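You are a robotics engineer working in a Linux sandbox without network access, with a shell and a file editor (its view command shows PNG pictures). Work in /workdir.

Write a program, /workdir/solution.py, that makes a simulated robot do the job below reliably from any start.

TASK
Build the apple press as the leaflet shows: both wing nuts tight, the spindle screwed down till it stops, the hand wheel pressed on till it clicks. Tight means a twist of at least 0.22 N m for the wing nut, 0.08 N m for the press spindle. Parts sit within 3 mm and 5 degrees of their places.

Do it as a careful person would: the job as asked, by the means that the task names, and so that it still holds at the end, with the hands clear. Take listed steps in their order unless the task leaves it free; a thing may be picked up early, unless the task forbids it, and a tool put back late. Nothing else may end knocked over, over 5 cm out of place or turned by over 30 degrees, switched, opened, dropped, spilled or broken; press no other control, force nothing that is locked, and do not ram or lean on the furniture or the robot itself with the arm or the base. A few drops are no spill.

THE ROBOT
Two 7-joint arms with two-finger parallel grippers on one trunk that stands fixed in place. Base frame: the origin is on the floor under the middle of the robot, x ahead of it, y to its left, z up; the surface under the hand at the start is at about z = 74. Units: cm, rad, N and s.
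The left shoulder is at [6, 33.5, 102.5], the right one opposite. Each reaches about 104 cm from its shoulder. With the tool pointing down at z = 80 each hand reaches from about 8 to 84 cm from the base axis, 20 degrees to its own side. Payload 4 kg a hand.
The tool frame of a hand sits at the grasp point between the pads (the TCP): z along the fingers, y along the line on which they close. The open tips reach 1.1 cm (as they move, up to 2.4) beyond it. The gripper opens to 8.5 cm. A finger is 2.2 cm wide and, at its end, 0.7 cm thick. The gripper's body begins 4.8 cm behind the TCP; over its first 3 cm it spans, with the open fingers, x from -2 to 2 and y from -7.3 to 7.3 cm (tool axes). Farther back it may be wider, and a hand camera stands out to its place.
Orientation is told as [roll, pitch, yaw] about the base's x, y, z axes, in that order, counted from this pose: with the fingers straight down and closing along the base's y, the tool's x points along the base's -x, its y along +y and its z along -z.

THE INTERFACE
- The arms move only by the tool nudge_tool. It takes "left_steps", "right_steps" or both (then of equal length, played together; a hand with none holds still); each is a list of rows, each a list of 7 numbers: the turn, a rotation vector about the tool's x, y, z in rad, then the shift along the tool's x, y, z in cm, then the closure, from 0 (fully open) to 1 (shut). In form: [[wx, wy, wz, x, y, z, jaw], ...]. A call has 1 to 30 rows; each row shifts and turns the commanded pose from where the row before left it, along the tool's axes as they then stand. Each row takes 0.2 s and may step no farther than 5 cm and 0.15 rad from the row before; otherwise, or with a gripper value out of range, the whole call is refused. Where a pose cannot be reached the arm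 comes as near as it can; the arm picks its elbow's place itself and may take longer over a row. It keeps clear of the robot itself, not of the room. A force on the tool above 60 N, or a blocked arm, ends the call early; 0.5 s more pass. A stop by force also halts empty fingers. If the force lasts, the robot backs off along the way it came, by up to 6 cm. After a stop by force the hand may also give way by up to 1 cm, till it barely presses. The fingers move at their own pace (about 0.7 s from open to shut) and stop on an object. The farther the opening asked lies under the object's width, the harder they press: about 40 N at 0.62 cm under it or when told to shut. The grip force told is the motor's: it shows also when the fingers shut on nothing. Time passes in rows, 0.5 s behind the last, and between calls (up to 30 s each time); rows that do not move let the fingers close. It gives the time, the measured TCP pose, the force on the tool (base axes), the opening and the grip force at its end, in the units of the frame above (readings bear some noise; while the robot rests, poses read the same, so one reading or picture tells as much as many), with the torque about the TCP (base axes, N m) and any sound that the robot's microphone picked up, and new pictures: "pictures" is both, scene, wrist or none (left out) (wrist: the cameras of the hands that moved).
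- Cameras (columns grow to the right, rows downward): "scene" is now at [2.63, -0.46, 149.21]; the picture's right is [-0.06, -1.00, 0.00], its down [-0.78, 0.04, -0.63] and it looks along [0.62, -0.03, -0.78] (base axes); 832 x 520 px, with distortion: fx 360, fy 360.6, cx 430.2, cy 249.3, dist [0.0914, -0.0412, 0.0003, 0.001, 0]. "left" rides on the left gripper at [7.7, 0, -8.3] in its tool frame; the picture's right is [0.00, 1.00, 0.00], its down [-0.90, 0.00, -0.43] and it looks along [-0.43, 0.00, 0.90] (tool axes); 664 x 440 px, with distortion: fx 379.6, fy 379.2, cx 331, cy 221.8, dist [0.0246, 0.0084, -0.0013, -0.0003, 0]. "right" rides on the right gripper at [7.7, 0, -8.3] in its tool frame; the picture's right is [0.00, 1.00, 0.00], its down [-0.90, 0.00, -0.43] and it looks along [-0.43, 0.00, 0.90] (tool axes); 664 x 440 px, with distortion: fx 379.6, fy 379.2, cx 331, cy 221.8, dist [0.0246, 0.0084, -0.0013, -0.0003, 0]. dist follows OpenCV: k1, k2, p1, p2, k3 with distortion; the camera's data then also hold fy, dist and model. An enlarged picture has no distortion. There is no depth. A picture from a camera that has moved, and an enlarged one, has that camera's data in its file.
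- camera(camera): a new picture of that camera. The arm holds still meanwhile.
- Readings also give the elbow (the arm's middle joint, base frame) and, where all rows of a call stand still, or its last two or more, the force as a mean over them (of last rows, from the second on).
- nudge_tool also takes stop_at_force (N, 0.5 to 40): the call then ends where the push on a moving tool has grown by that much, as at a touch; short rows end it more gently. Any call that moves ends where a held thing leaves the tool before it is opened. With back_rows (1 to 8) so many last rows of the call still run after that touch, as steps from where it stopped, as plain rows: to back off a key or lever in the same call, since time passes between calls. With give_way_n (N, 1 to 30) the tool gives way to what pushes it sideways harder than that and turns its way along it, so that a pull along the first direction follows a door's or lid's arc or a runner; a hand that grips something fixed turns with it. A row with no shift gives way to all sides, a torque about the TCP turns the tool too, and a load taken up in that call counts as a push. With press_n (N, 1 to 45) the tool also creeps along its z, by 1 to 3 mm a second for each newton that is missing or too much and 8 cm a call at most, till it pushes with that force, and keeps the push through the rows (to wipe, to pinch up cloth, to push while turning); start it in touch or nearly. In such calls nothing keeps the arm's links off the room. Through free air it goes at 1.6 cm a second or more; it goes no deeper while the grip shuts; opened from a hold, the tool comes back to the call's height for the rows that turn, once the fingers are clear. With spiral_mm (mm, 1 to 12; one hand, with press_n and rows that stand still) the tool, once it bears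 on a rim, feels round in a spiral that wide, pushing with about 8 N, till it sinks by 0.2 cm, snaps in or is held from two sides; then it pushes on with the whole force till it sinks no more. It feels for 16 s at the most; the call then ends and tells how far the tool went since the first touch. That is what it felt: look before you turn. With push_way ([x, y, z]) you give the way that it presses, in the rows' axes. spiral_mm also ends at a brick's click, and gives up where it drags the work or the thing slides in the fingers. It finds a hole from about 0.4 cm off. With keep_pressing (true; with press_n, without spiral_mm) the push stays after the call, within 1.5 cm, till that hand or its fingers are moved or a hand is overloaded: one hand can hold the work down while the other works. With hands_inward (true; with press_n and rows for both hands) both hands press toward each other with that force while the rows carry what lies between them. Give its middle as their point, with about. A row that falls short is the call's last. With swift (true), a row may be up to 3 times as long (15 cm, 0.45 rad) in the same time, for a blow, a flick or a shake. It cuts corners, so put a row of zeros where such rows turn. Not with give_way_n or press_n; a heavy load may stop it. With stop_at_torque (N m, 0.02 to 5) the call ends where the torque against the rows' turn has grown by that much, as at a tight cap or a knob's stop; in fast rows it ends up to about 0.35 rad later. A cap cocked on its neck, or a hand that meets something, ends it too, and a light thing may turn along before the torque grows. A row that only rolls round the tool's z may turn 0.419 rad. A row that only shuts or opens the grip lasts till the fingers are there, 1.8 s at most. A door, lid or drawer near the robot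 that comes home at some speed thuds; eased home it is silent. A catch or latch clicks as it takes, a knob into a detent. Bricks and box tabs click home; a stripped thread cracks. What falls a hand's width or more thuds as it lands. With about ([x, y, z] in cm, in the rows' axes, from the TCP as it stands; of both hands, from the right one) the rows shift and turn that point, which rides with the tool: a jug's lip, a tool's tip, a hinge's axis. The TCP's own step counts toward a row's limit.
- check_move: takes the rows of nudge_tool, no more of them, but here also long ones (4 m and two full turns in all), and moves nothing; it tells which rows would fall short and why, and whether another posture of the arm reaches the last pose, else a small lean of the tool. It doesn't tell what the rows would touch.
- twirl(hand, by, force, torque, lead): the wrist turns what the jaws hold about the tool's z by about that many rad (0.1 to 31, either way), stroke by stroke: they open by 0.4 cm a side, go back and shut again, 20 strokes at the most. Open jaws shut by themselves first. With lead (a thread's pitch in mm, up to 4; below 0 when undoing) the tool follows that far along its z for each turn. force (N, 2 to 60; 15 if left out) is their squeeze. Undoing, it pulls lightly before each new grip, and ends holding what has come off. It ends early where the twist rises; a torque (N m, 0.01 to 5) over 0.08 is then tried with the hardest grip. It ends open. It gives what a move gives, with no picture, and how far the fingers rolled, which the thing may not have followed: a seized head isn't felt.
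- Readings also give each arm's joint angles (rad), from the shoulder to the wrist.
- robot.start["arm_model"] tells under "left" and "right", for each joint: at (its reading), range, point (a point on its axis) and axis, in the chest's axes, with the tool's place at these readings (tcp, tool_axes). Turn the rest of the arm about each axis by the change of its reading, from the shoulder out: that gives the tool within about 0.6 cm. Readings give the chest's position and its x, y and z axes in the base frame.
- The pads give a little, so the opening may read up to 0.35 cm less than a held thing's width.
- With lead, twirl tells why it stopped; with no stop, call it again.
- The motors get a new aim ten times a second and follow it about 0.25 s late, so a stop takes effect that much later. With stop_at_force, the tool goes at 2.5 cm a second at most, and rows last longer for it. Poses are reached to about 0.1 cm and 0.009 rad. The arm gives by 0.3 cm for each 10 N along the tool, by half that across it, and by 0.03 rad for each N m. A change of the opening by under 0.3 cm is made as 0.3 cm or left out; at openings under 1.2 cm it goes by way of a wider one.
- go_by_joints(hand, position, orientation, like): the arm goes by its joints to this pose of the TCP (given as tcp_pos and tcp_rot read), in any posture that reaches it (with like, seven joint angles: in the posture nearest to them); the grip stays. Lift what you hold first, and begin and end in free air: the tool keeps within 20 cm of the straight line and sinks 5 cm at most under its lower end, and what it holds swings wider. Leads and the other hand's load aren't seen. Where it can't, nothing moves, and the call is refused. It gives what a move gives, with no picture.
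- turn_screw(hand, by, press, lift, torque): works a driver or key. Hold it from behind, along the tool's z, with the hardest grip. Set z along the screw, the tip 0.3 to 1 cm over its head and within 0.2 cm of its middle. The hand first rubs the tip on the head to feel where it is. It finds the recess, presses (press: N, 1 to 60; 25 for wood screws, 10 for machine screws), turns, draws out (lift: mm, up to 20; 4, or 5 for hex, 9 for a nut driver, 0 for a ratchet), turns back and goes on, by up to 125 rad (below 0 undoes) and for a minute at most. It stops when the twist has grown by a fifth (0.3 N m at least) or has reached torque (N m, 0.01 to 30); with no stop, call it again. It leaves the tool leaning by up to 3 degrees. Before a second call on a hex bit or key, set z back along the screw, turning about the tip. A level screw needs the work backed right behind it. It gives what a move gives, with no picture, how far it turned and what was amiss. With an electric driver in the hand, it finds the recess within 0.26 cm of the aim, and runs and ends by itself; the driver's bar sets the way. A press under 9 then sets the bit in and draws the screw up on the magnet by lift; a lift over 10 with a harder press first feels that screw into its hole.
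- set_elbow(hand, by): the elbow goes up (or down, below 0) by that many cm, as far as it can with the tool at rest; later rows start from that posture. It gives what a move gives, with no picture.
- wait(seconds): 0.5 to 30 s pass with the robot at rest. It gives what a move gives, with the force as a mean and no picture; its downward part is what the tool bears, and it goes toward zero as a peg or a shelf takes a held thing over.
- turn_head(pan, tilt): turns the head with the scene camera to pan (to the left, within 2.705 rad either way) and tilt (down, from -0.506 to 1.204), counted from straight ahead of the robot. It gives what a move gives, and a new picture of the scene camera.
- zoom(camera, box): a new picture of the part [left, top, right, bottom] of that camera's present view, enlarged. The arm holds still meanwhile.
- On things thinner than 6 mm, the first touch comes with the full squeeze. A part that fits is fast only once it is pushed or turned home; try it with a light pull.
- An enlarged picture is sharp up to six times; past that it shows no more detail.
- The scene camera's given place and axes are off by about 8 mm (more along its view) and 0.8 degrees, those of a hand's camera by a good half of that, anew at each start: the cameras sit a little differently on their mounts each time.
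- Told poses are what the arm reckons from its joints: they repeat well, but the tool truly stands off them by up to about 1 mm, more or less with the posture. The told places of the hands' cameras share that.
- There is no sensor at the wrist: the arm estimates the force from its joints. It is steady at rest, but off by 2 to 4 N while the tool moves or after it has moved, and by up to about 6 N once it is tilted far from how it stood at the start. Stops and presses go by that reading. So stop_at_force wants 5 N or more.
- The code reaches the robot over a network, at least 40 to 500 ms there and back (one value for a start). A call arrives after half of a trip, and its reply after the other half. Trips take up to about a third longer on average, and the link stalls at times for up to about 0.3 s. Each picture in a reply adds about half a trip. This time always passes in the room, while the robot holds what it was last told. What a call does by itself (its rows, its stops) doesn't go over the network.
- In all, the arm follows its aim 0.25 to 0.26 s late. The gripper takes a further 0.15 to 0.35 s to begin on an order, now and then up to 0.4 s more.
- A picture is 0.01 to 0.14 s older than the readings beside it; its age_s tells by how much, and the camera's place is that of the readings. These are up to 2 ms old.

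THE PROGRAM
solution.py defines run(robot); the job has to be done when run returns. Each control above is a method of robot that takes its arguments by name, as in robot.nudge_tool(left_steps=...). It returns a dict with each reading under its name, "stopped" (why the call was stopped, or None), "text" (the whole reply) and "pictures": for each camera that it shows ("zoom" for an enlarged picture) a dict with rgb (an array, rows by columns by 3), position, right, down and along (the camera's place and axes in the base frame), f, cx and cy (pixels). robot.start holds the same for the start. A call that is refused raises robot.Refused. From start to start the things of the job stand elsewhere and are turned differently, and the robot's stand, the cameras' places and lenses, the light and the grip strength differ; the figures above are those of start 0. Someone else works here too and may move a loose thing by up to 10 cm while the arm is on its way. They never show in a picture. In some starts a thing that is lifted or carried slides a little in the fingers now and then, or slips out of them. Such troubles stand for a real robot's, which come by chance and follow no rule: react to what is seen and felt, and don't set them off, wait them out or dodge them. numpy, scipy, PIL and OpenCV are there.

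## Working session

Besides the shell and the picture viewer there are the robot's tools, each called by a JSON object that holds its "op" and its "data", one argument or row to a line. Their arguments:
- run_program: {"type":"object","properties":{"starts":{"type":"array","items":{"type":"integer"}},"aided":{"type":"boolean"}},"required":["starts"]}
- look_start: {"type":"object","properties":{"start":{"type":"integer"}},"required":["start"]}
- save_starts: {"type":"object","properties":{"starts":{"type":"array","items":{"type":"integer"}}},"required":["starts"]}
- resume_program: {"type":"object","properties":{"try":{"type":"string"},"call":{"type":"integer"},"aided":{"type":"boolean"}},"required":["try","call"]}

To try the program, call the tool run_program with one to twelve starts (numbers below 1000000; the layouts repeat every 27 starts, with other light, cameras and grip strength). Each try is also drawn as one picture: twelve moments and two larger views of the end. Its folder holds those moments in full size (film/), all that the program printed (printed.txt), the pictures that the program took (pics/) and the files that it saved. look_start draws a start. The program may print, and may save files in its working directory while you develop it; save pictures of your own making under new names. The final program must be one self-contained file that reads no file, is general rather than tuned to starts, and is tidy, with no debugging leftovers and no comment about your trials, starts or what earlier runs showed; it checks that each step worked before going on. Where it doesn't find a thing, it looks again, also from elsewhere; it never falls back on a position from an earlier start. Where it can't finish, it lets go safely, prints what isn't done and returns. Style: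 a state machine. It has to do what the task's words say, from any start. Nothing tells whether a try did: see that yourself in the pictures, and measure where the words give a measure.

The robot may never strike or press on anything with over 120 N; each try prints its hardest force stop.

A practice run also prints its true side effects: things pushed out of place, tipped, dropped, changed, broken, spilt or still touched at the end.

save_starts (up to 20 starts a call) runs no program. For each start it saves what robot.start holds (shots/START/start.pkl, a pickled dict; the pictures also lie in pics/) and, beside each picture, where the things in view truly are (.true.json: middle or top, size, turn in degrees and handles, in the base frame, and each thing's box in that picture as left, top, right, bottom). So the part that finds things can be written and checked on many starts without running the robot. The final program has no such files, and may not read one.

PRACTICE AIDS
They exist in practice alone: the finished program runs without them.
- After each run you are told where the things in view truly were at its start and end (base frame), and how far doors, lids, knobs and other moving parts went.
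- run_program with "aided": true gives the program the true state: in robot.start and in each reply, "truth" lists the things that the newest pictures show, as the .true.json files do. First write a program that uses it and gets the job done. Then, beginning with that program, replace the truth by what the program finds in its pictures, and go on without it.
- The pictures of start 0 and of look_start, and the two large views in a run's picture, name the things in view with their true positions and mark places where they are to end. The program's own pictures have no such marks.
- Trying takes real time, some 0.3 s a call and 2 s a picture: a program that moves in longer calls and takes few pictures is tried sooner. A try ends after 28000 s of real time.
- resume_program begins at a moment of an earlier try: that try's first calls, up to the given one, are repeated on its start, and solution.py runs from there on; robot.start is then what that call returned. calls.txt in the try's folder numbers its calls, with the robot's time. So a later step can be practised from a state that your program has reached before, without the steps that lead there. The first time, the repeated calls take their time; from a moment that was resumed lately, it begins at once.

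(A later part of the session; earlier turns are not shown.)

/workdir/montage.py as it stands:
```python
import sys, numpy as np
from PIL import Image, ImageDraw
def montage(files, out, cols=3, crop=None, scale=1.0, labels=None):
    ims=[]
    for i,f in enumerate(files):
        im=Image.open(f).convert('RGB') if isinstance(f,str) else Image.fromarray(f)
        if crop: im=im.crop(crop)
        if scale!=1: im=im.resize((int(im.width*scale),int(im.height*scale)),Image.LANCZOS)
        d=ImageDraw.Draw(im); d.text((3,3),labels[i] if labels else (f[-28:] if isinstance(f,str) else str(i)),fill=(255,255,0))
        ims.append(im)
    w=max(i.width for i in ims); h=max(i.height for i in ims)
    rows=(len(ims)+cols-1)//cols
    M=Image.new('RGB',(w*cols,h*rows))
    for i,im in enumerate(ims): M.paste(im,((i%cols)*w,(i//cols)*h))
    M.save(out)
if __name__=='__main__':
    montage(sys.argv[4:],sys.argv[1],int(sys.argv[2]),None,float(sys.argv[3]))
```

```bash
cd /workdir; D=$(ls -d runs/*|tail -1); echo $D; cat $D/printed.txt | cut -c1-200; ls -la $D
```

```text
runs/004_start0
1 left t 1.7 at [ 42.98  29.99 112.05] err [-0.02 -0.01  0.05] [ 0.    -0.002  0.002] F [-1.2, -0.1, -2.6] gap 8.52 0.1 q [-0.382, 0.171, -0.56, 1.459, 0.091, 1.536, 2.965] None
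16 cal tcp [ 61.2 -27.  100.2] err 0.05 0.007 None
19 cal tcp [ 52.4 -32.1  99.7] err 0.1 0.004 None
22 cal tcp [ 63.5 -21.4 100.2] err 0.06 0.005 None
25 cal tcp [ 69.  -19.2 100.2] err 0.09 0.004 None
28 cal tcp [ 74.5 -22.   99.3] err 1.37 0.161 None
31 cal tcp [ 48.9 -29.9  99.9] err 0.1 0.002 None
34 cal tcp [ 54.4 -18.8 100.1] err 0.08 0.002 None
37 pan tcp [ 69.2 -29.7  89.4] err 0.21 0.006 None
40 pan tcp [ 73.3 -29.7  89.5] err 1.67 0.117 None
43 pan tcp [ 61.5 -29.7  87.6] err 0.08 0.007 None
46 pan slot tcp [ 66.5 -30.   84.8] err 0.02 0.005 None
49 spindle tcp [ 76.2 -31.   88.4] err 0.06 0.004 None
52 spindle tcp [ 82.4 -28.9  88.4] err 2.07 0.267 None
55 spindle tcp [ 84.  -28.3  88.4] err 3.73 0.798 None
58 wheel tcp [ 77.1 -52.   86.3] err 1.98 0.07 None
61 wheel tcp [ 70.7 -49.1  84.5] err 0.1 0.01 None
64 wheel tcp [ 79.7 -51.1  84.7] err 1.29 0.128 None
67 block tcp [ 69.7 -45.   87.6] err 6.33 0.713 None
70 block tcp [ 58.3 -45.   85.5] err 0.02 0.004 None
73 cup tcp [ 60.9 -59.5  87.6] err 0.1 0.002 None
76 cup tcp [ 49.5 -59.5  85.5] err 0.08 0.006 None
79 beam tcp [ 57.6 -33.4  89.5] err 0.08 0.009 None
82 beam tcp [ 47.5 -33.4  86.4] err 0.05 0.008 None
88 nut tcp [49.4 -2.  84. ] err 0.08 0.003 None
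91 nut tcp [41.  -2.  82.8] err 0.04 0.005 None
94 nut tcp [46.5 -1.1 84.4] err 0.09 0.003 None
97 seat tcp [48.7 -3.  88.6] err 0.02 0.004 None
102 base tcp [ 54.8  -3.  105. ] err 0.1 0.004 None
105 base tcp [ 44.6  -3.  100.3] err 0.09 0.003 None
108 stud tcp [ 59.2 -13.  100.7] err 0.08 0.003 None
111 stud tcp [ 62.7 -16.7 105. ] err 0.07 0.006 None
112 right t 128.8 at [ 45.11 -30.   108.01] err [0.11 0.   0.01] [-0.002 -0.004  0.002] F [-1.5, -0.2, -1.0] gap 8.52 0.1 q [0.88, 0.276, 1.066, 1.557, 2.901, -1.449, 0.202] None
115 cal tcp [ 59.3  22.  102. ] err 0.12 0.008 None
118 cal tcp [51.  18.6 99.7] err 0.09 0.008 None
121 cal tcp [ 62.2  27.9 101.1] err 0.8 0.05 None
124 cal tcp [ 68.   30.3 101.1] err 7.04 0.809 None
127 cal tcp [ 74.1  27.6 101.1] err 12.7 1.63 None
130 cal tcp [47.9 19.1 99.9] err 0.13 0.006 None
133 cal tcp [ 53.4  30.2 100.1] err 0.1 0.004 None
136 hoop tcp [72.  20.5 90.6] err 1.43 0.033 None
139 hoop tcp [57.2 20.5 90.1] err 0.11 0.007 None
142 plate tcp [69.5 44.2 95.5] err 1.41 0.037 None
145 plate tcp [56.8 44.2 92. ] err 0.05 0.004 None
148 rack tcp [56.3 27.6 97.3] err 0.1 0.004 None
151 rack tcp [41.7 27.6 92.8] err 0.04 0.006 None
154 rack tcp [53.7 32.  97. ] err 3.83 0.448 None
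total 46540
drwxr-xr-x 4 agent agent     4096 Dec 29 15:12 .
drwxr-xr-x 5 agent agent     4096 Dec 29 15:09 ..
-rw-r--r-- 1 agent agent     3059 Jan  1  1970 calls.txt
drwxr-xr-x 2 agent agent     4096 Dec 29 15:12 film
-rw-r--r-- 1 agent agent  1665009 Jan  1  1970 film.png
-rw-r--r-- 1 agent agent 45954160 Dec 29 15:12 log.pkl
drwxr-xr-x 2 agent agent     4096 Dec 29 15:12 pics
-rw-r--r-- 1 agent agent     2662 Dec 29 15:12 printed.txt
-rw-r--r-- 1 agent agent     6807 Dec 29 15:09 solution.py
```

```bash
cd /workdir; cat > dev/ld.py <<'EOF'
import pickle, numpy as np, sys
sys.path.insert(0,'/workdir')
from montage import montage
def load(run):
    L=pickle.load(open(f'/workdir/runs/{run}/log.pkl','rb')); out={}
    for n,name,k,r,last in L:
        for c,p in r.get('pictures',{}).items():
            p=dict(p); p['hand']=k.get('camera',c); p['tag']=k.get('tag',''); p['n']=n; p['last']=last
            out[n]=p
    return out
EOF
python3 - <<'EOF'
import sys; sys.path.insert(0,'dev')
from ld import *
P=load('004_start0')
def m(ns,out,cols=2): montage([P[n]['rgb'] for n in ns],out,cols,labels=[f"{n} {P[n]['tag']}" for n in ns])
print([(n,p['tag']) for n,p in P.items()])
m([46,49,52,55,58,61],'tmp/m1.png')
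m([70,76,83,88,91,94],'tmp/m2.png')
m([97,105,108,111,145,148],'tmp/m3.png')
EOF
```

```text
[(3, 'finger'), (4, 'finger'), (6, 'finger'), (9, 'finger'), (10, 'finger'), (12, 'finger'), (16, 'cal'), (19, 'cal'), (22, 'cal'), (25, 'cal'), (28, 'cal'), (31, 'cal'), (34, 'cal'), (37, 'pan'), (40, 'pan'), (43, 'pan'), (46, 'pan slot'), (49, 'spindle'), (52, 'spindle'), (55, 'spindle'), (58, 'wheel'), (61, 'wheel'), (64, 'wheel'), (67, 'block'), (70, 'block'), (73, 'cup'), (76, 'cup'), (79, 'beam'), (82, 'beam'), (83, 'beam hole'), (88, 'nut'), (91, 'nut'), (94, 'nut'), (97, 'seat'), (102, 'base'), (105, 'base'), (108, 'stud'), (111, 'stud'), (115, 'cal'), (118, 'cal'), (121, 'cal'), (124, 'cal'), (127, 'cal'), (130, 'cal'), (133, 'cal'), (136, 'hoop'), (139, 'hoop'), (142, 'plate'), (145, 'plate'), (148, 'rack'), (151, 'rack'), (154, 'rack')]
```

View /workdir/tmp/m1.png

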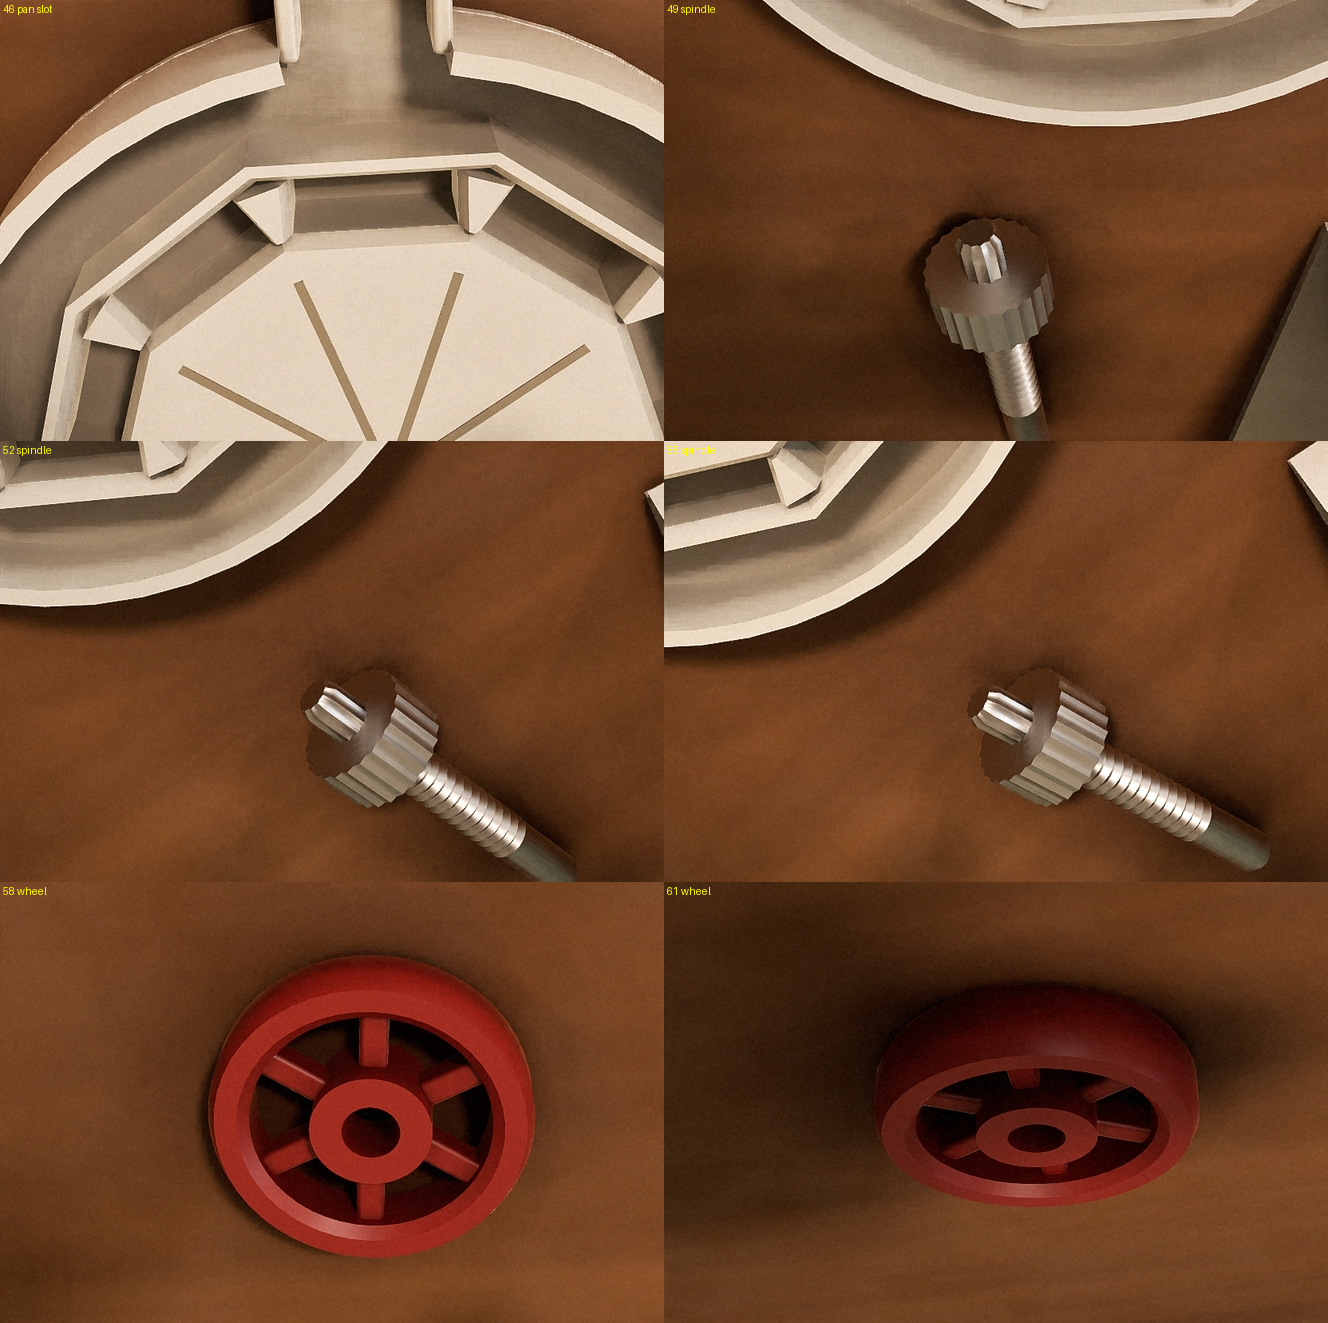

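View /workdir/tmp/m2.png

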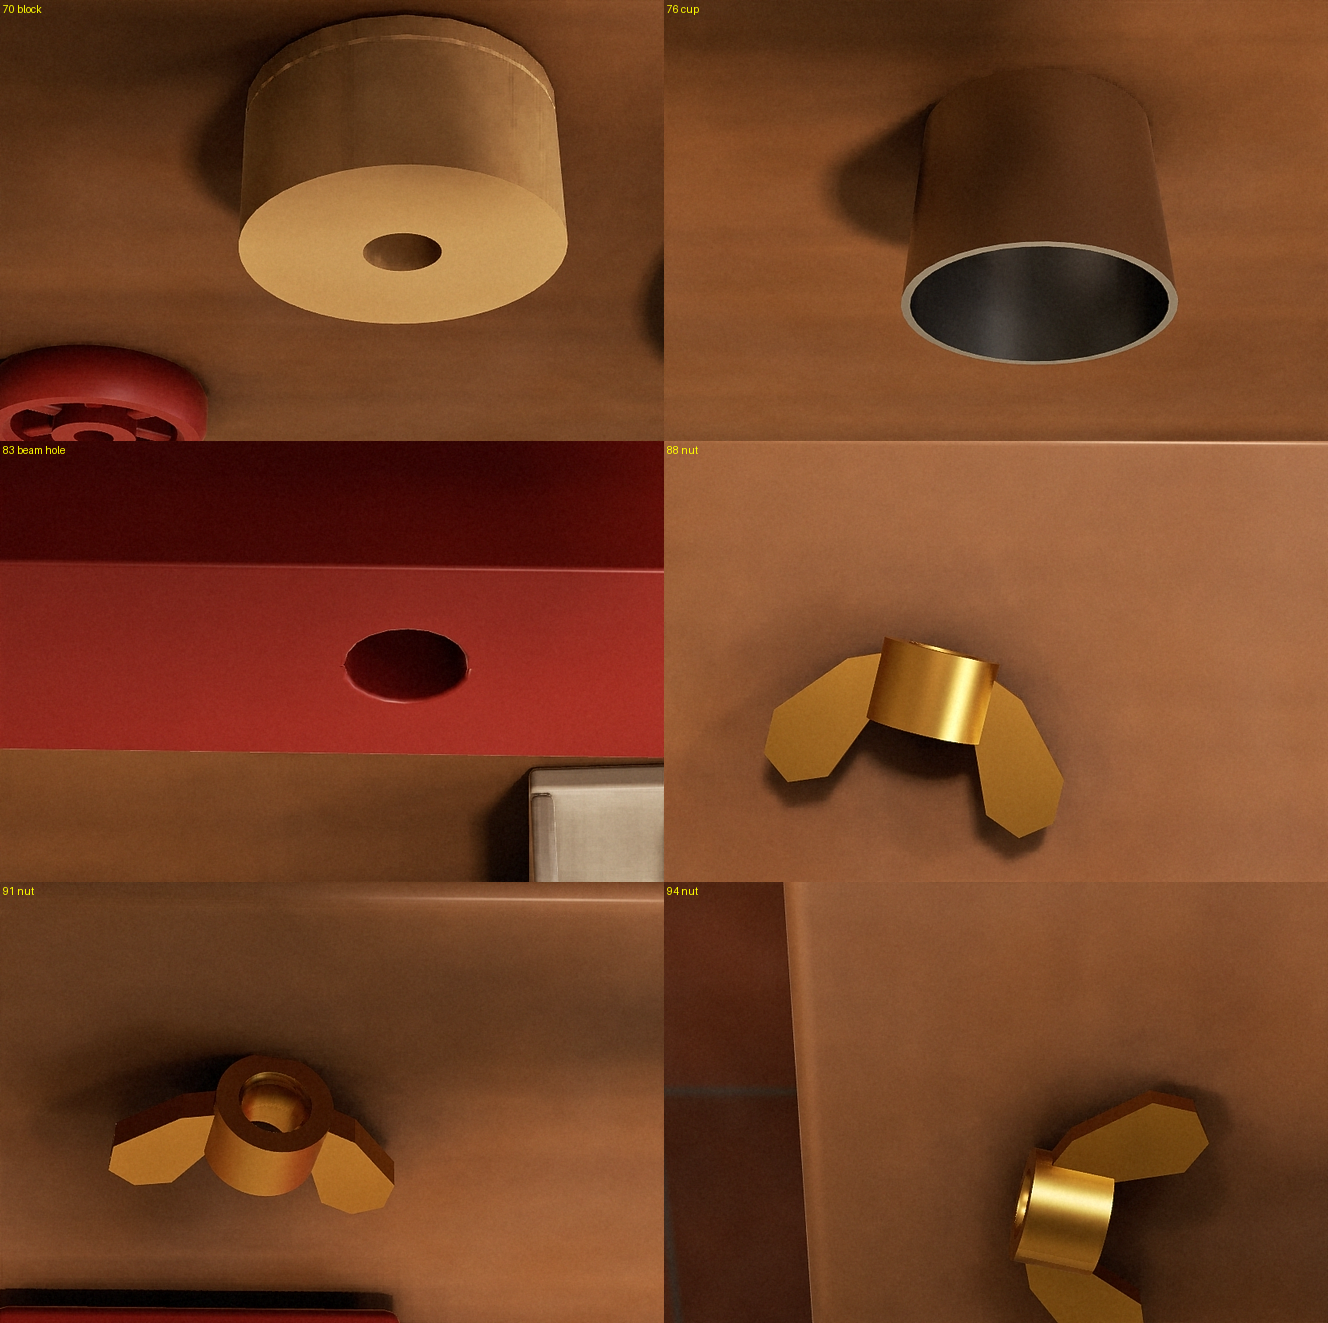

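View /workdir/tmp/m3.png

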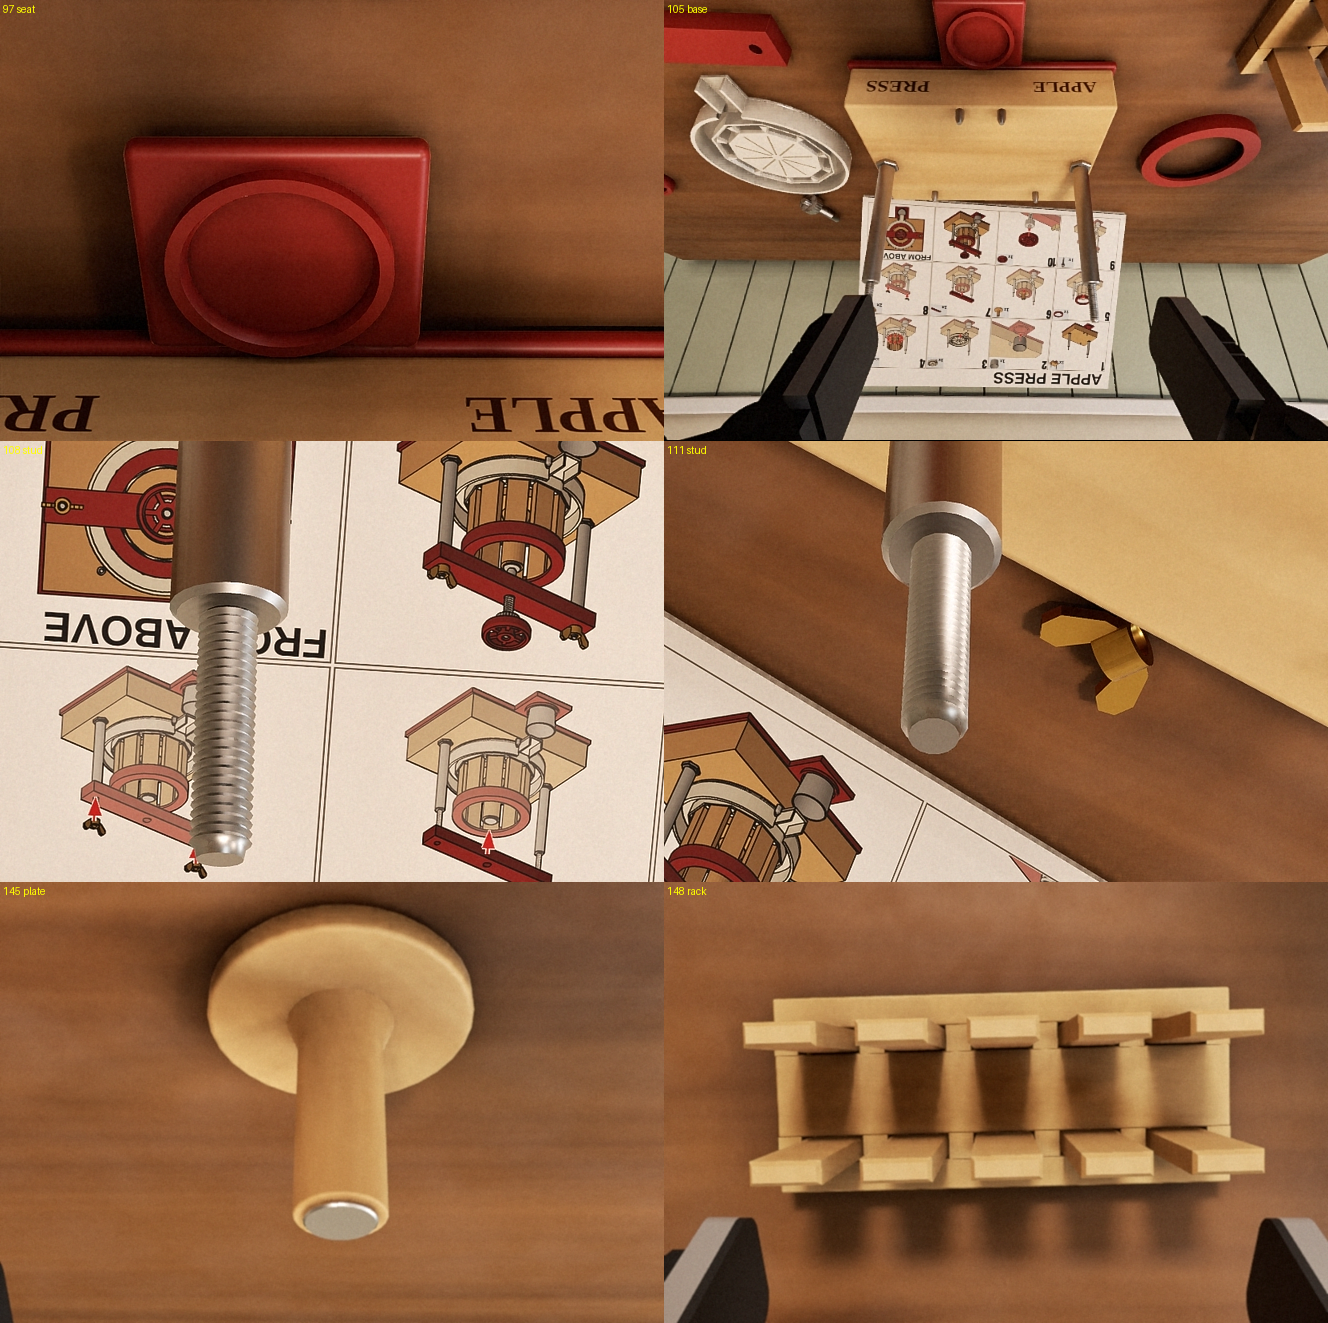

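```bash
cd /workdir; cat > dev/ba.py <<'EOF'
import numpy as np, cv2
from scipy.spatial.transform import Rotation as Rot
from scipy.optimize import least_squares
def rotv(v): return Rot.from_rotvec(v).as_matrix()
class Cam:
    def __init__(s,p,corr=np.zeros(6)):
        s.pic=p; C=Rot.from_matrix(np.array([p['right'],p['down'],p['along']]).T).as_matrix(); s.C0=C; s.p0=np.array(p['position'],float)
        s.K=np.array([[p['f'],0,p['cx']],[0,p.get('fy',p['f']),p['cy']],[0,0,1]]); s.d=np.array(p.get('dist',np.zeros(5)),float); s.set(corr)
    def set(s,c): s.C=s.C0@rotv(c[:3]); s.p=s.p0+s.C0@c[3:]; return s
    def norm(s,uv): return cv2.undistortPoints(np.asarray(uv,float).reshape(-1,1,2),s.K,s.d).reshape(-1,2)
    def ray(s,uv):
        n=s.norm(uv); r=np.c_[n,np.ones(len(n))]@s.C.T; return r/np.linalg.norm(r,axis=1)[:,None]
    def proj(s,P):
        v=(np.asarray(P,float).reshape(-1,3)-s.p)@s.C
        return cv2.projectPoints(v,np.zeros(3),np.zeros(3),s.K,s.d)[0].reshape(-1,2)
    def plane(s,uv,z):
        r=s.ray(uv); return s.p+r*((z-s.p[2])/r[:,2])[:,None]
def tri(cams,uvs):
    A=np.zeros((3,3)); b=np.zeros(3)
    for c,uv in zip(cams,uvs):
        r=c.ray(uv)[0]; M=np.eye(3)-np.outer(r,r); A+=M; b+=M@c.p
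    X=np.linalg.solve(A,b); return X,[np.round(c.proj(X)[0]-uv,1) for c,uv in zip(cams,uvs)]
def matches(pics):
    sift=cv2.SIFT_create(3000,contrastThreshold=0.015); F=[]
    for p in pics:
        g=cv2.cvtColor(p['rgb'],cv2.COLOR_RGB2GRAY); k,d=sift.detectAndCompute(g,None); F.append((np.array([a.pt for a in k])-0.25,d))
    out=[]; bf=cv2.BFMatcher()
    for i in range(len(pics)):
        for j in range(i):
            m=[a for a,b in bf.knnMatch(F[i][1],F[j][1],k=2) if a.distance<0.8*b.distance]
            if len(m)<8: continue
            a=F[i][0][[x.queryIdx for x in m]]; b=F[j][0][[x.trainIdx for x in m]]
            ci,cj=Cam(pics[i]),Cam(pics[j]); ra,rb=ci.ray(a),cj.ray(b)
            base=cj.p-ci.p
            if np.linalg.norm(base)<3: continue
            n=np.cross(ra,rb); s=np.linalg.norm(n,axis=1); dist=(n@base)/s; t=np.einsum('ij,ij->i',np.cross(base,rb),n)/s**2
            X=ci.p+ra*t[:,None]
            ok=(np.abs(dist)<1.2)&(t>15)&(X[:,2]>70)&(X[:,2]<100)&(np.linalg.norm(a-b,axis=1)>5)
            if ok.sum()>=6: out.append((i,j,ci.norm(a[ok]),cj.norm(b[ok])))
    return out
def calib(pics,M=None,free=False):
    M=M or matches(pics); cams=[Cam(p) for p in pics]; n=len(pics)
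    def res(x):
        for k,c in enumerate(cams): c.set(x[:6]+(x[6+6*k:12+6*k] if free else 0))
        R=[]
        for i,j,a,b in M:
            ra=np.c_[a,np.ones(len(a))]@cams[i].C.T; rb=np.c_[b,np.ones(len(a))]@cams[j].C.T
            t=cams[j].p-cams[i].p; t=t/np.linalg.norm(t); na=np.cross(t,ra); nb=np.cross(t,rb)
            R.append(380*np.einsum('ij,ij->i',na,rb)/np.sqrt((na**2).sum(1)+(nb**2).sum(1)))
        R.append(x[:6]/np.array([.01]*3+[.5]*3)*.3)
        if free: R.append((x[6:].reshape(-1,6)/np.array([.001]*3+[.05]*3)).ravel()*.3)
        return np.concatenate(R)
    x=np.zeros(6+6*n*free)
    for sc in (3,1,0.4): x=least_squares(res,x,loss='cauchy',f_scale=sc,x_scale='jac').x
    r=res(x); return x,np.median(np.abs(r)),len(r)
EOF
python3 - <<'EOF'
import sys; sys.path.insert(0,'dev')
from ld import *; from ba import *
np.set_printoptions(precision=4,suppress=True,linewidth=150)
P=load('004_start0')
for h in ('right','left'):
    pics=[p for p in P.values() if p['hand']==h and p['tag'] in('cal','base')]
    M=matches(pics); print([(i,j,len(a)) for i,j,a,b in M])
    print(h,calib(pics,M)); x,m,n=calib(pics,M,True); print(x.reshape(-1,6),m)
def m(ns,out,cols=2,s=1): montage([P[n]['rgb'] for n in ns],out,cols,scale=s,labels=[f"{n} {P[n]['tag']}" for n in ns])
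m([3,4,6,12],'tmp/m1.png')
EOF
```

```text
[(1, 0, 93), (2, 0, 78), (2, 1, 45), (3, 0, 59), (3, 1, 43), (3, 2, 94), (4, 0, 14), (4, 1, 10), (4, 2, 21), (4, 3, 68), (5, 0, 63), (5, 1, 157), (5, 2, 31), (5, 3, 33), (6, 0, 84), (6, 1, 78), (6, 2, 63), (6, 3, 50), (6, 5, 79), (7, 0, 33), (7, 1, 64), (7, 2, 57), (7, 3, 29), (7, 5, 72), (7, 6, 90), (8, 0, 19), (8, 1, 48), (8, 2, 24), (8, 3, 12), (8, 4, 7), (8, 5, 55), (8, 6, 38), (8, 7, 89)]
right (array([-0.0018, -0.0043, -0.0044, -0.5072, -0.1429,  0.0846]), np.float64(0.2737664761845281), 1806)
[[-0.0019 -0.0048 -0.0044 -0.518  -0.0927  0.0152]
 [-0.0001 -0.0003  0.0001  0.0409 -0.0106  0.0382]
 [-0.     -0.0003 -0.0008 -0.0067 -0.0202 -0.0238]
 [ 0.0003  0.0005  0.0004 -0.004   0.0143  0.0199]
 [ 0.0003 -0.0002  0.0006  0.003   0.0155 -0.0077]
 [-0.0006 -0.0001 -0.0003 -0.0261 -0.0152 -0.0219]
 [ 0.     -0.0001 -0.0002  0.0102  0.0134 -0.0573]
 [-0.0003  0.      0.0003 -0.0093 -0.0092  0.1002]
 [ 0.0006  0.0004 -0.0002  0.0048  0.012  -0.0045]
 [-0.0001  0.0001 -0.0001 -0.0084 -0.0014  0.0084]] 0.2258204231199306
[(1, 0, 85), (2, 0, 84), (2, 1, 30), (3, 0, 86), (3, 1, 32), (4, 0, 91), (4, 1, 36), (5, 0, 59), (5, 1, 162), (5, 2, 56), (5, 3, 62), (5, 4, 67), (6, 0, 92), (6, 1, 100), (6, 2, 77), (6, 3, 90), (6, 4, 92), (6, 5, 116)]
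left (array([-0.017 , -0.0003, -0.0024, -0.299 , -0.1834,  0.1227]), np.float64(0.19627327245546938), 1423)
[[-0.0144 -0.0025 -0.0003 -0.1957 -0.0564 -0.1757]
 [-0.0005  0.0012  0.0007 -0.084  -0.0093  0.02  ]
 [ 0.0015 -0.0004  0.0007  0.0075  0.0607 -0.0155]
 [ 0.      0.0004 -0.0003 -0.0149 -0.005  -0.0185]
 [-0.0003  0.0006 -0.0002 -0.0088 -0.0052  0.0132]
 [ 0.0005 -0.0002 -0.0003  0.0324 -0.0045 -0.0372]
 [-0.0001 -0.0005  0.0004 -0.0083  0.0206 -0.0016]
 [-0.0003 -0.0007 -0.001   0.0365 -0.0383  0.0391]] 0.1802591097169463
```

View /workdir/tmp/m1.png

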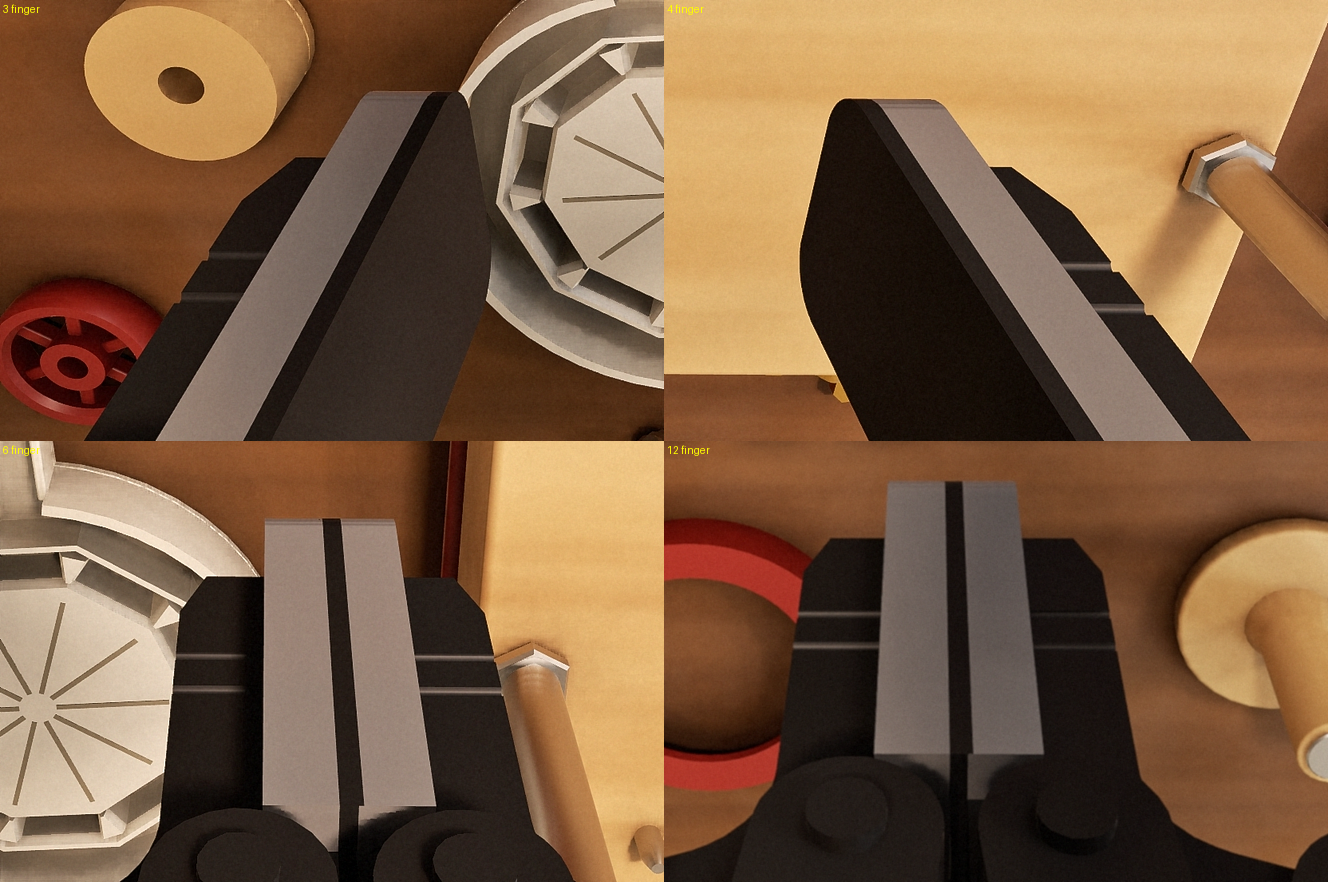

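```bash
cd /workdir; cat > dev/meas.py <<'EOF'
import sys; sys.path.insert(0,'/workdir/dev')
from ld import *; from ba import *
from PIL import Image
np.set_printoptions(precision=3,suppress=True,linewidth=150)
def circ(c,r,a0=0,a1=2*np.pi,n=60):
    a=np.linspace(a0,a1,n,endpoint=False); return np.c_[c[0]+r*np.cos(a),c[1]+r*np.sin(a),np.full(n,c[2])],np.c_[-np.sin(a),np.cos(a),0*a]
def seg(a,b,n=12,m=0.1):
    a=np.array(a,float);b=np.array(b,float); t=np.linspace(m,1-m,n)[:,None]; return a+(b-a)*t,np.tile((b-a)/np.linalg.norm(b-a),(n,1))
def cat(L): return np.vstack([l[0] for l in L]),np.vstack([l[1] for l in L])
def place(PT,x,y,z,yaw):
    R=rotv([0,0,yaw]); return PT[0]@R.T+[x,y,z],PT[1]@R.T
def edges(cam,P,T,span):
    if not hasattr(cam,'im'): cam.im=cv2.GaussianBlur(cam.pic['rgb'].astype(np.float32),(0,0),0.8)
    u=cam.proj(P); t=cam.proj(P+0.01*T)-u; t/=np.linalg.norm(t,axis=1)[:,None]+1e-9; n=np.c_[-t[:,1],t[:,0]]
    s=np.arange(-span-1,span+1.01,0.5); prof=0
    for o in (-2,-1,0,1,2):
        g=(u[:,None]+n[:,None]*s[None,:,None]+t[:,None]*o).astype(np.float32); prof=prof+cv2.remap(cam.im,g[...,0],g[...,1],cv2.INTER_LINEAR,borderMode=cv2.BORDER_REPLICATE)/5
    G=np.linalg.norm(prof[:,2:]-prof[:,:-2],axis=2); s=s[1:-1]
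    pk=(G[:,1:-1]>=G[:,2:])&(G[:,1:-1]>G[:,:-2]); W=np.minimum(G[:,1:-1],15)*pk*np.exp(-0.5*(s[1:-1]/span*1.5)**2); k=W.argmax(1)+1; i=np.arange(len(u))
    a,b,c=G[i,k-1],G[i,k],G[i,k+1]; d=s[k]+0.25*(a-c)/np.minimum(a-2*b+c,-1e-6)
    H,Wd=cam.im.shape[:2]; ok=(b>3)&(W.max(1)>0)&(u[:,0]>3)&(u[:,0]<Wd-3)&(u[:,1]>3)&(u[:,1]<H-3)
    return u+n*d[:,None],n,ok
def fit(cams,model,par,free,spans=(10,6,4,3,2,2),out=None,shift=False):
    par=dict(par); nc=len(cams); S=np.zeros(2*nc)
    def mk(x): q=dict(par); q.update(zip(free,x)); return q
    x=np.array([par[k] for k in free],float)
    for sp in spans:
        E=[edges(c,*model(mk(x),c),sp) for c in cams]
        def res(x): return np.concatenate([(((c.proj(model(mk(x),c)[0])-e)*n).sum(1))[ok] for c,(e,n,ok) in zip(cams,E)])
        x=least_squares(res,x,loss='cauchy',f_scale=max(sp/4,0.5)).x
    r=res(x); par=mk(x); print({k:round(float(v),3) for k,v in par.items() if k in free},'med',round(np.median(np.abs(r)),2),'in',(np.abs(r)<1).sum(),'/',sum(len(e[0]) for e in E))
    if out: draw(cams,model,par,out)
    return par
def draw(cams,model,par,out,cols=2):
    ims=[]
    for c in cams:
        im=c.pic['rgb'].copy()
        for u in c.proj(model(par,c)[0]):
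            if np.abs(u).max()<5000: cv2.circle(im,(int(u[0]*16),int(u[1]*16)),16,(0,255,255),-1,cv2.LINE_AA,4)
        ims.append(im)
    montage(ims,out,cols)
def ortho(cam,c,z,half,res,yaw=0):
    n=int(2*half/res); g=(np.arange(n)-n/2)*res; X,Y=np.meshgrid(g,-g); R=rotv([0,0,yaw])
    P=np.c_[X.ravel(),Y.ravel(),0*X.ravel()]@R.T+[c[0],c[1],z]; u=cam.proj(P).astype(np.float32).reshape(n,n,2)
    return cv2.remap(cam.pic['rgb'],u[...,0],u[...,1],cv2.INTER_LINEAR)
CORR={'right':np.array([-0.0018,-0.0045,-0.0044,-0.512,-0.12,0.05]),'left':np.array([-0.0155,-0.0015,-0.0013,-0.25,-0.12,0.0])}
EOF
python3 - <<'EOF'
import sys; sys.path.insert(0,'dev')
from meas import *
P=load('004_start0'); C={n:Cam(p,CORR[p['hand']]) for n,p in P.items()}
def m(ns,out,cols=2,s=1): montage([P[n]['rgb'] for n in ns],out,cols,scale=s,labels=[f"{n} {P[n]['tag']}" for n in ns])
# round things
def rings(q,c): return cat([circ((q['x'],q['y'],q['z']),q[k]) for k in q if k[0]=='r'])
print('block',C[70].plane([402,251],77),C[70].plane([[239,245],[567,245],[363,251],[441,251]],77))
print('cup',C[76].plane([[238,303],[514,303],[247,303]],77.6))
print('wheel',C[58].plane([[371,249],[342,249],[309,249],[214,230],[249,230]],75.3), C[61].plane([372,255],75.3))
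print('seat',C[97].plane([[164,265],[394,265],[126,140],[430,140]],75))
print('stud',tri([C[108],C[111]],[[221,415],[272,294]]),tri([C[108],C[111]],[[229,167],[278,104]]))
m([37,43,102,79,136,139],'tmp/m1.png')
EOF
```

```text
block [[ 67.106 -44.352  77.   ]] [[ 66.937 -47.146  77.   ]
 [ 66.848 -41.555  77.   ]
 [ 67.116 -45.023  77.   ]
 [ 67.095 -43.682  77.   ]]
cup [[ 59.154 -61.703  77.6  ]
 [ 59.137 -56.905  77.6  ]
 [ 59.153 -61.546  77.6  ]]
wheel [[ 80.329 -51.859  75.3  ]
 [ 80.297 -52.38   75.3  ]
 [ 80.259 -52.974  75.3  ]
 [ 79.756 -54.619  75.3  ]
 [ 79.795 -53.995  75.3  ]] [[ 80.48  -51.933  75.3  ]]
seat [[56.046 -7.719 75.   ]
 [56.018 -2.066 75.   ]
 [52.407 -8.221 75.   ]
 [52.38  -1.381 75.   ]]
stud (array([ 67.489, -14.897,  95.813]), [array([0.2, 0.2]), array([-0.2, -0.3])]) (array([ 67.452, -14.931,  92.346]), [array([-1.4, -1.1]), array([0.8, 1.6])])
```

View /workdir/tmp/m1.png

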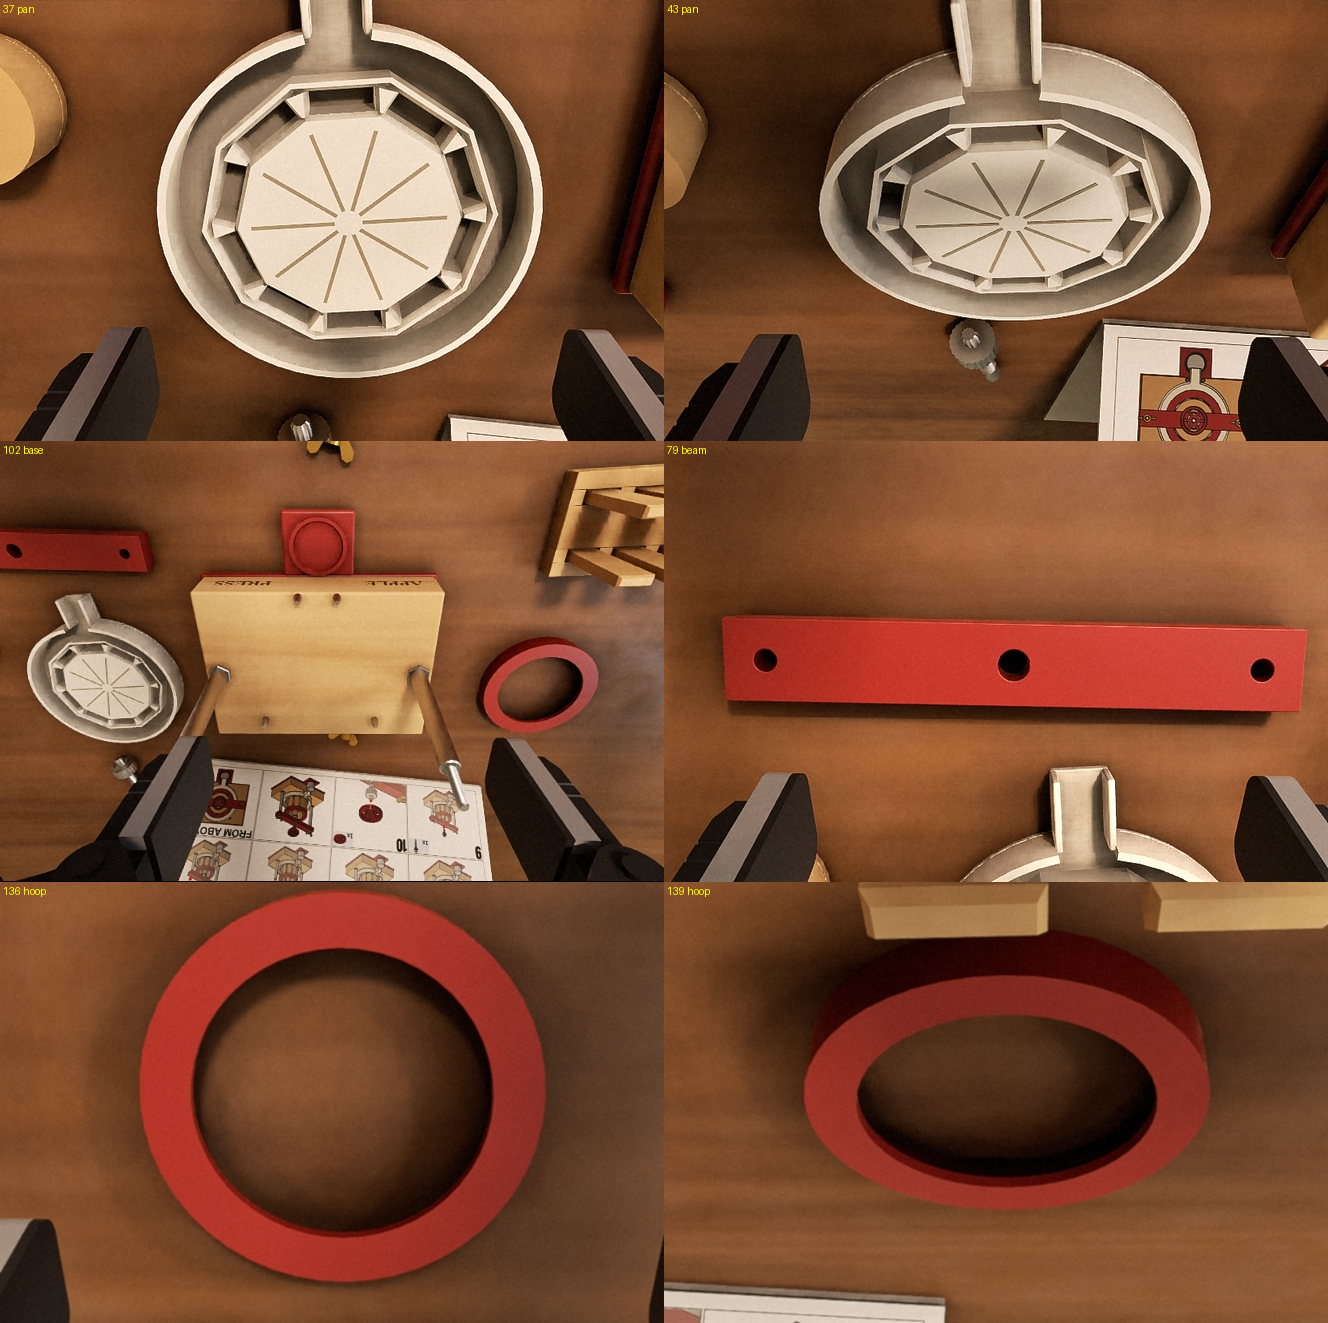

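```bash
cd /workdir; python3 - <<'EOF'
import sys; sys.path.insert(0,'dev')
from meas import *
P=load('004_start0'); C={n:Cam(p,CORR[p['hand']]) for n,p in P.items()}
def rings(q,c): return cat([circ((q['x'],q['y'],q['z']),q[k]) for k in q if k[0]=='r'])
cs=lambda *n:[C[i] for i in n]
print('block'); fit(cs(70,67),rings,dict(x=67.1,y=-44.35,z=77,r1=2.8,r2=0.67),['x','y','z','r1','r2'],(14,10,6,3,2,2))
print('cup'); fit(cs(73,76),rings,dict(x=59.15,y=-59.3,z=77.6,r1=2.4,r2=2.25),['x','y','z','r1','r2'],(14,10,6,3,2,2),out='tmp/a.png')
print('wheel'); fit(cs(58,61,64),rings,dict(x=80.3,y=-51.87,z=75.4,r1=0.52,r2=1.11),['x','y','z','r1','r2'],(14,10,6,3,2,2))
print('hoop'); fit(cs(136,139),rings,dict(x=72.4,y=20.5,z=75.8,r1=6.2,r2=4.6),['x','y','z','r1','r2'],(20,14,10,6,3,2,2))
print('pan'); q=fit(cs(37,40,43),rings,dict(x=71.9,y=-29.7,z=76.6,r1=8.0,r2=7.6),['x','y','z','r1','r2'],(10,6,3,2,2),out='tmp/b.png')
def beam(q,c):
    L,W=q['L']/2,q['W']/2
    return place(cat([seg((-L,-W,0),(L,-W,0),40),seg((-L,W,0),(L,W,0),40),seg((L,-W,0),(L,W,0)),seg((-L,-W,0),(-L,W,0)),circ((0,0,0),q['r0'],n=20),circ((q['s'],0,0),q['r1'],n=20),circ((-q['s'],0,0),q['r1'],n=20)]),q['x'],q['y'],q['z'],q['yaw'])
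print('beam'); q=dict(x=56.2,y=-33.4,z=76,yaw=1.553,L=23.6,W=3.4,r0=.62,r1=.47,s=10); fit(cs(79,82),beam,q,list(q),(6,3,2,2))
def base(q,c):
    L=q['L']/2;f=q['f'];b=q['b']
    return place(cat([seg((f,-L,0),(f,L,0),40),seg((b,-L,0),(b,L,0),40),seg((f,L,0),(b,L,0),30),seg((f,-L,0),(b,-L,0),30)]),q['x'],q['y'],q['z'],q['yaw'])
print(C[102].plane([[191,151],[444,151],[217,292],[422,292]],79.4), tri(cs(102,105),[[191,151],[181,105]]), tri(cs(102,105),[[444,151],[453,107]]))
q=dict(x=67.5,y=-4.9,z=79.4,yaw=0,L=23.6,f=-8.8,b=8.8); fit(cs(102,105),base,q,['y','z','yaw','L','f','b'],(8,6,3,2,2),out='tmp/c.png')
o=[ortho(C[37],(71.9,-29.7),76.2,11,0.03),ortho(C[46],(66.5,-30),76.2,4,0.011)]
montage(o,'tmp/m1.png',2)
EOF
```

```text
block
{'x': 67.067, 'y': -44.361, 'z': 77.044, 'r1': 2.803, 'r2': 0.673} med 0.12 in 217 / 240
cup
{'x': 59.225, 'y': -59.341, 'z': 77.66, 'r1': 2.4, 'r2': 2.243} med 0.27 in 231 / 240
wheel
{'x': 80.263, 'y': -51.867, 'z': 75.453, 'r1': 0.523, 'r2': 1.104} med 0.32 in 284 / 360
hoop
{'x': 72.29, 'y': 20.385, 'z': 75.762, 'r1': 6.277, 'r2': 4.675} med 0.24 in 230 / 240
pan
{'x': 71.936, 'y': -29.57, 'z': 76.621, 'r1': 8.028, 'r2': 7.66} med 0.19 in 336 / 360
beam
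{'x': 56.267, 'y': -33.262, 'z': 76.016, 'yaw': 1.56, 'L': 23.61, 'W': 3.393, 'r0': 0.647, 'r1': 0.466, 's': 10.113} med 0.18 in 328 / 328
[[ 58.861 -16.327  79.4  ]
 [ 58.808   6.662  79.4  ]
 [ 75.861 -16.66   79.4  ]
 [ 75.742   6.778  79.4  ]] (array([ 58.856, -16.288,  79.422]), [array([0.3, 0. ]), array([-0.4,  0. ])]) (array([58.772,  6.652, 79.49 ]), [array([ 0.2, -0. ]), array([-0.2, -0. ])])
{'y': -4.844, 'z': 79.393, 'yaw': 0.001, 'L': 23.196, 'f': -8.748, 'b': 8.396} med 0.16 in 248 / 280
```

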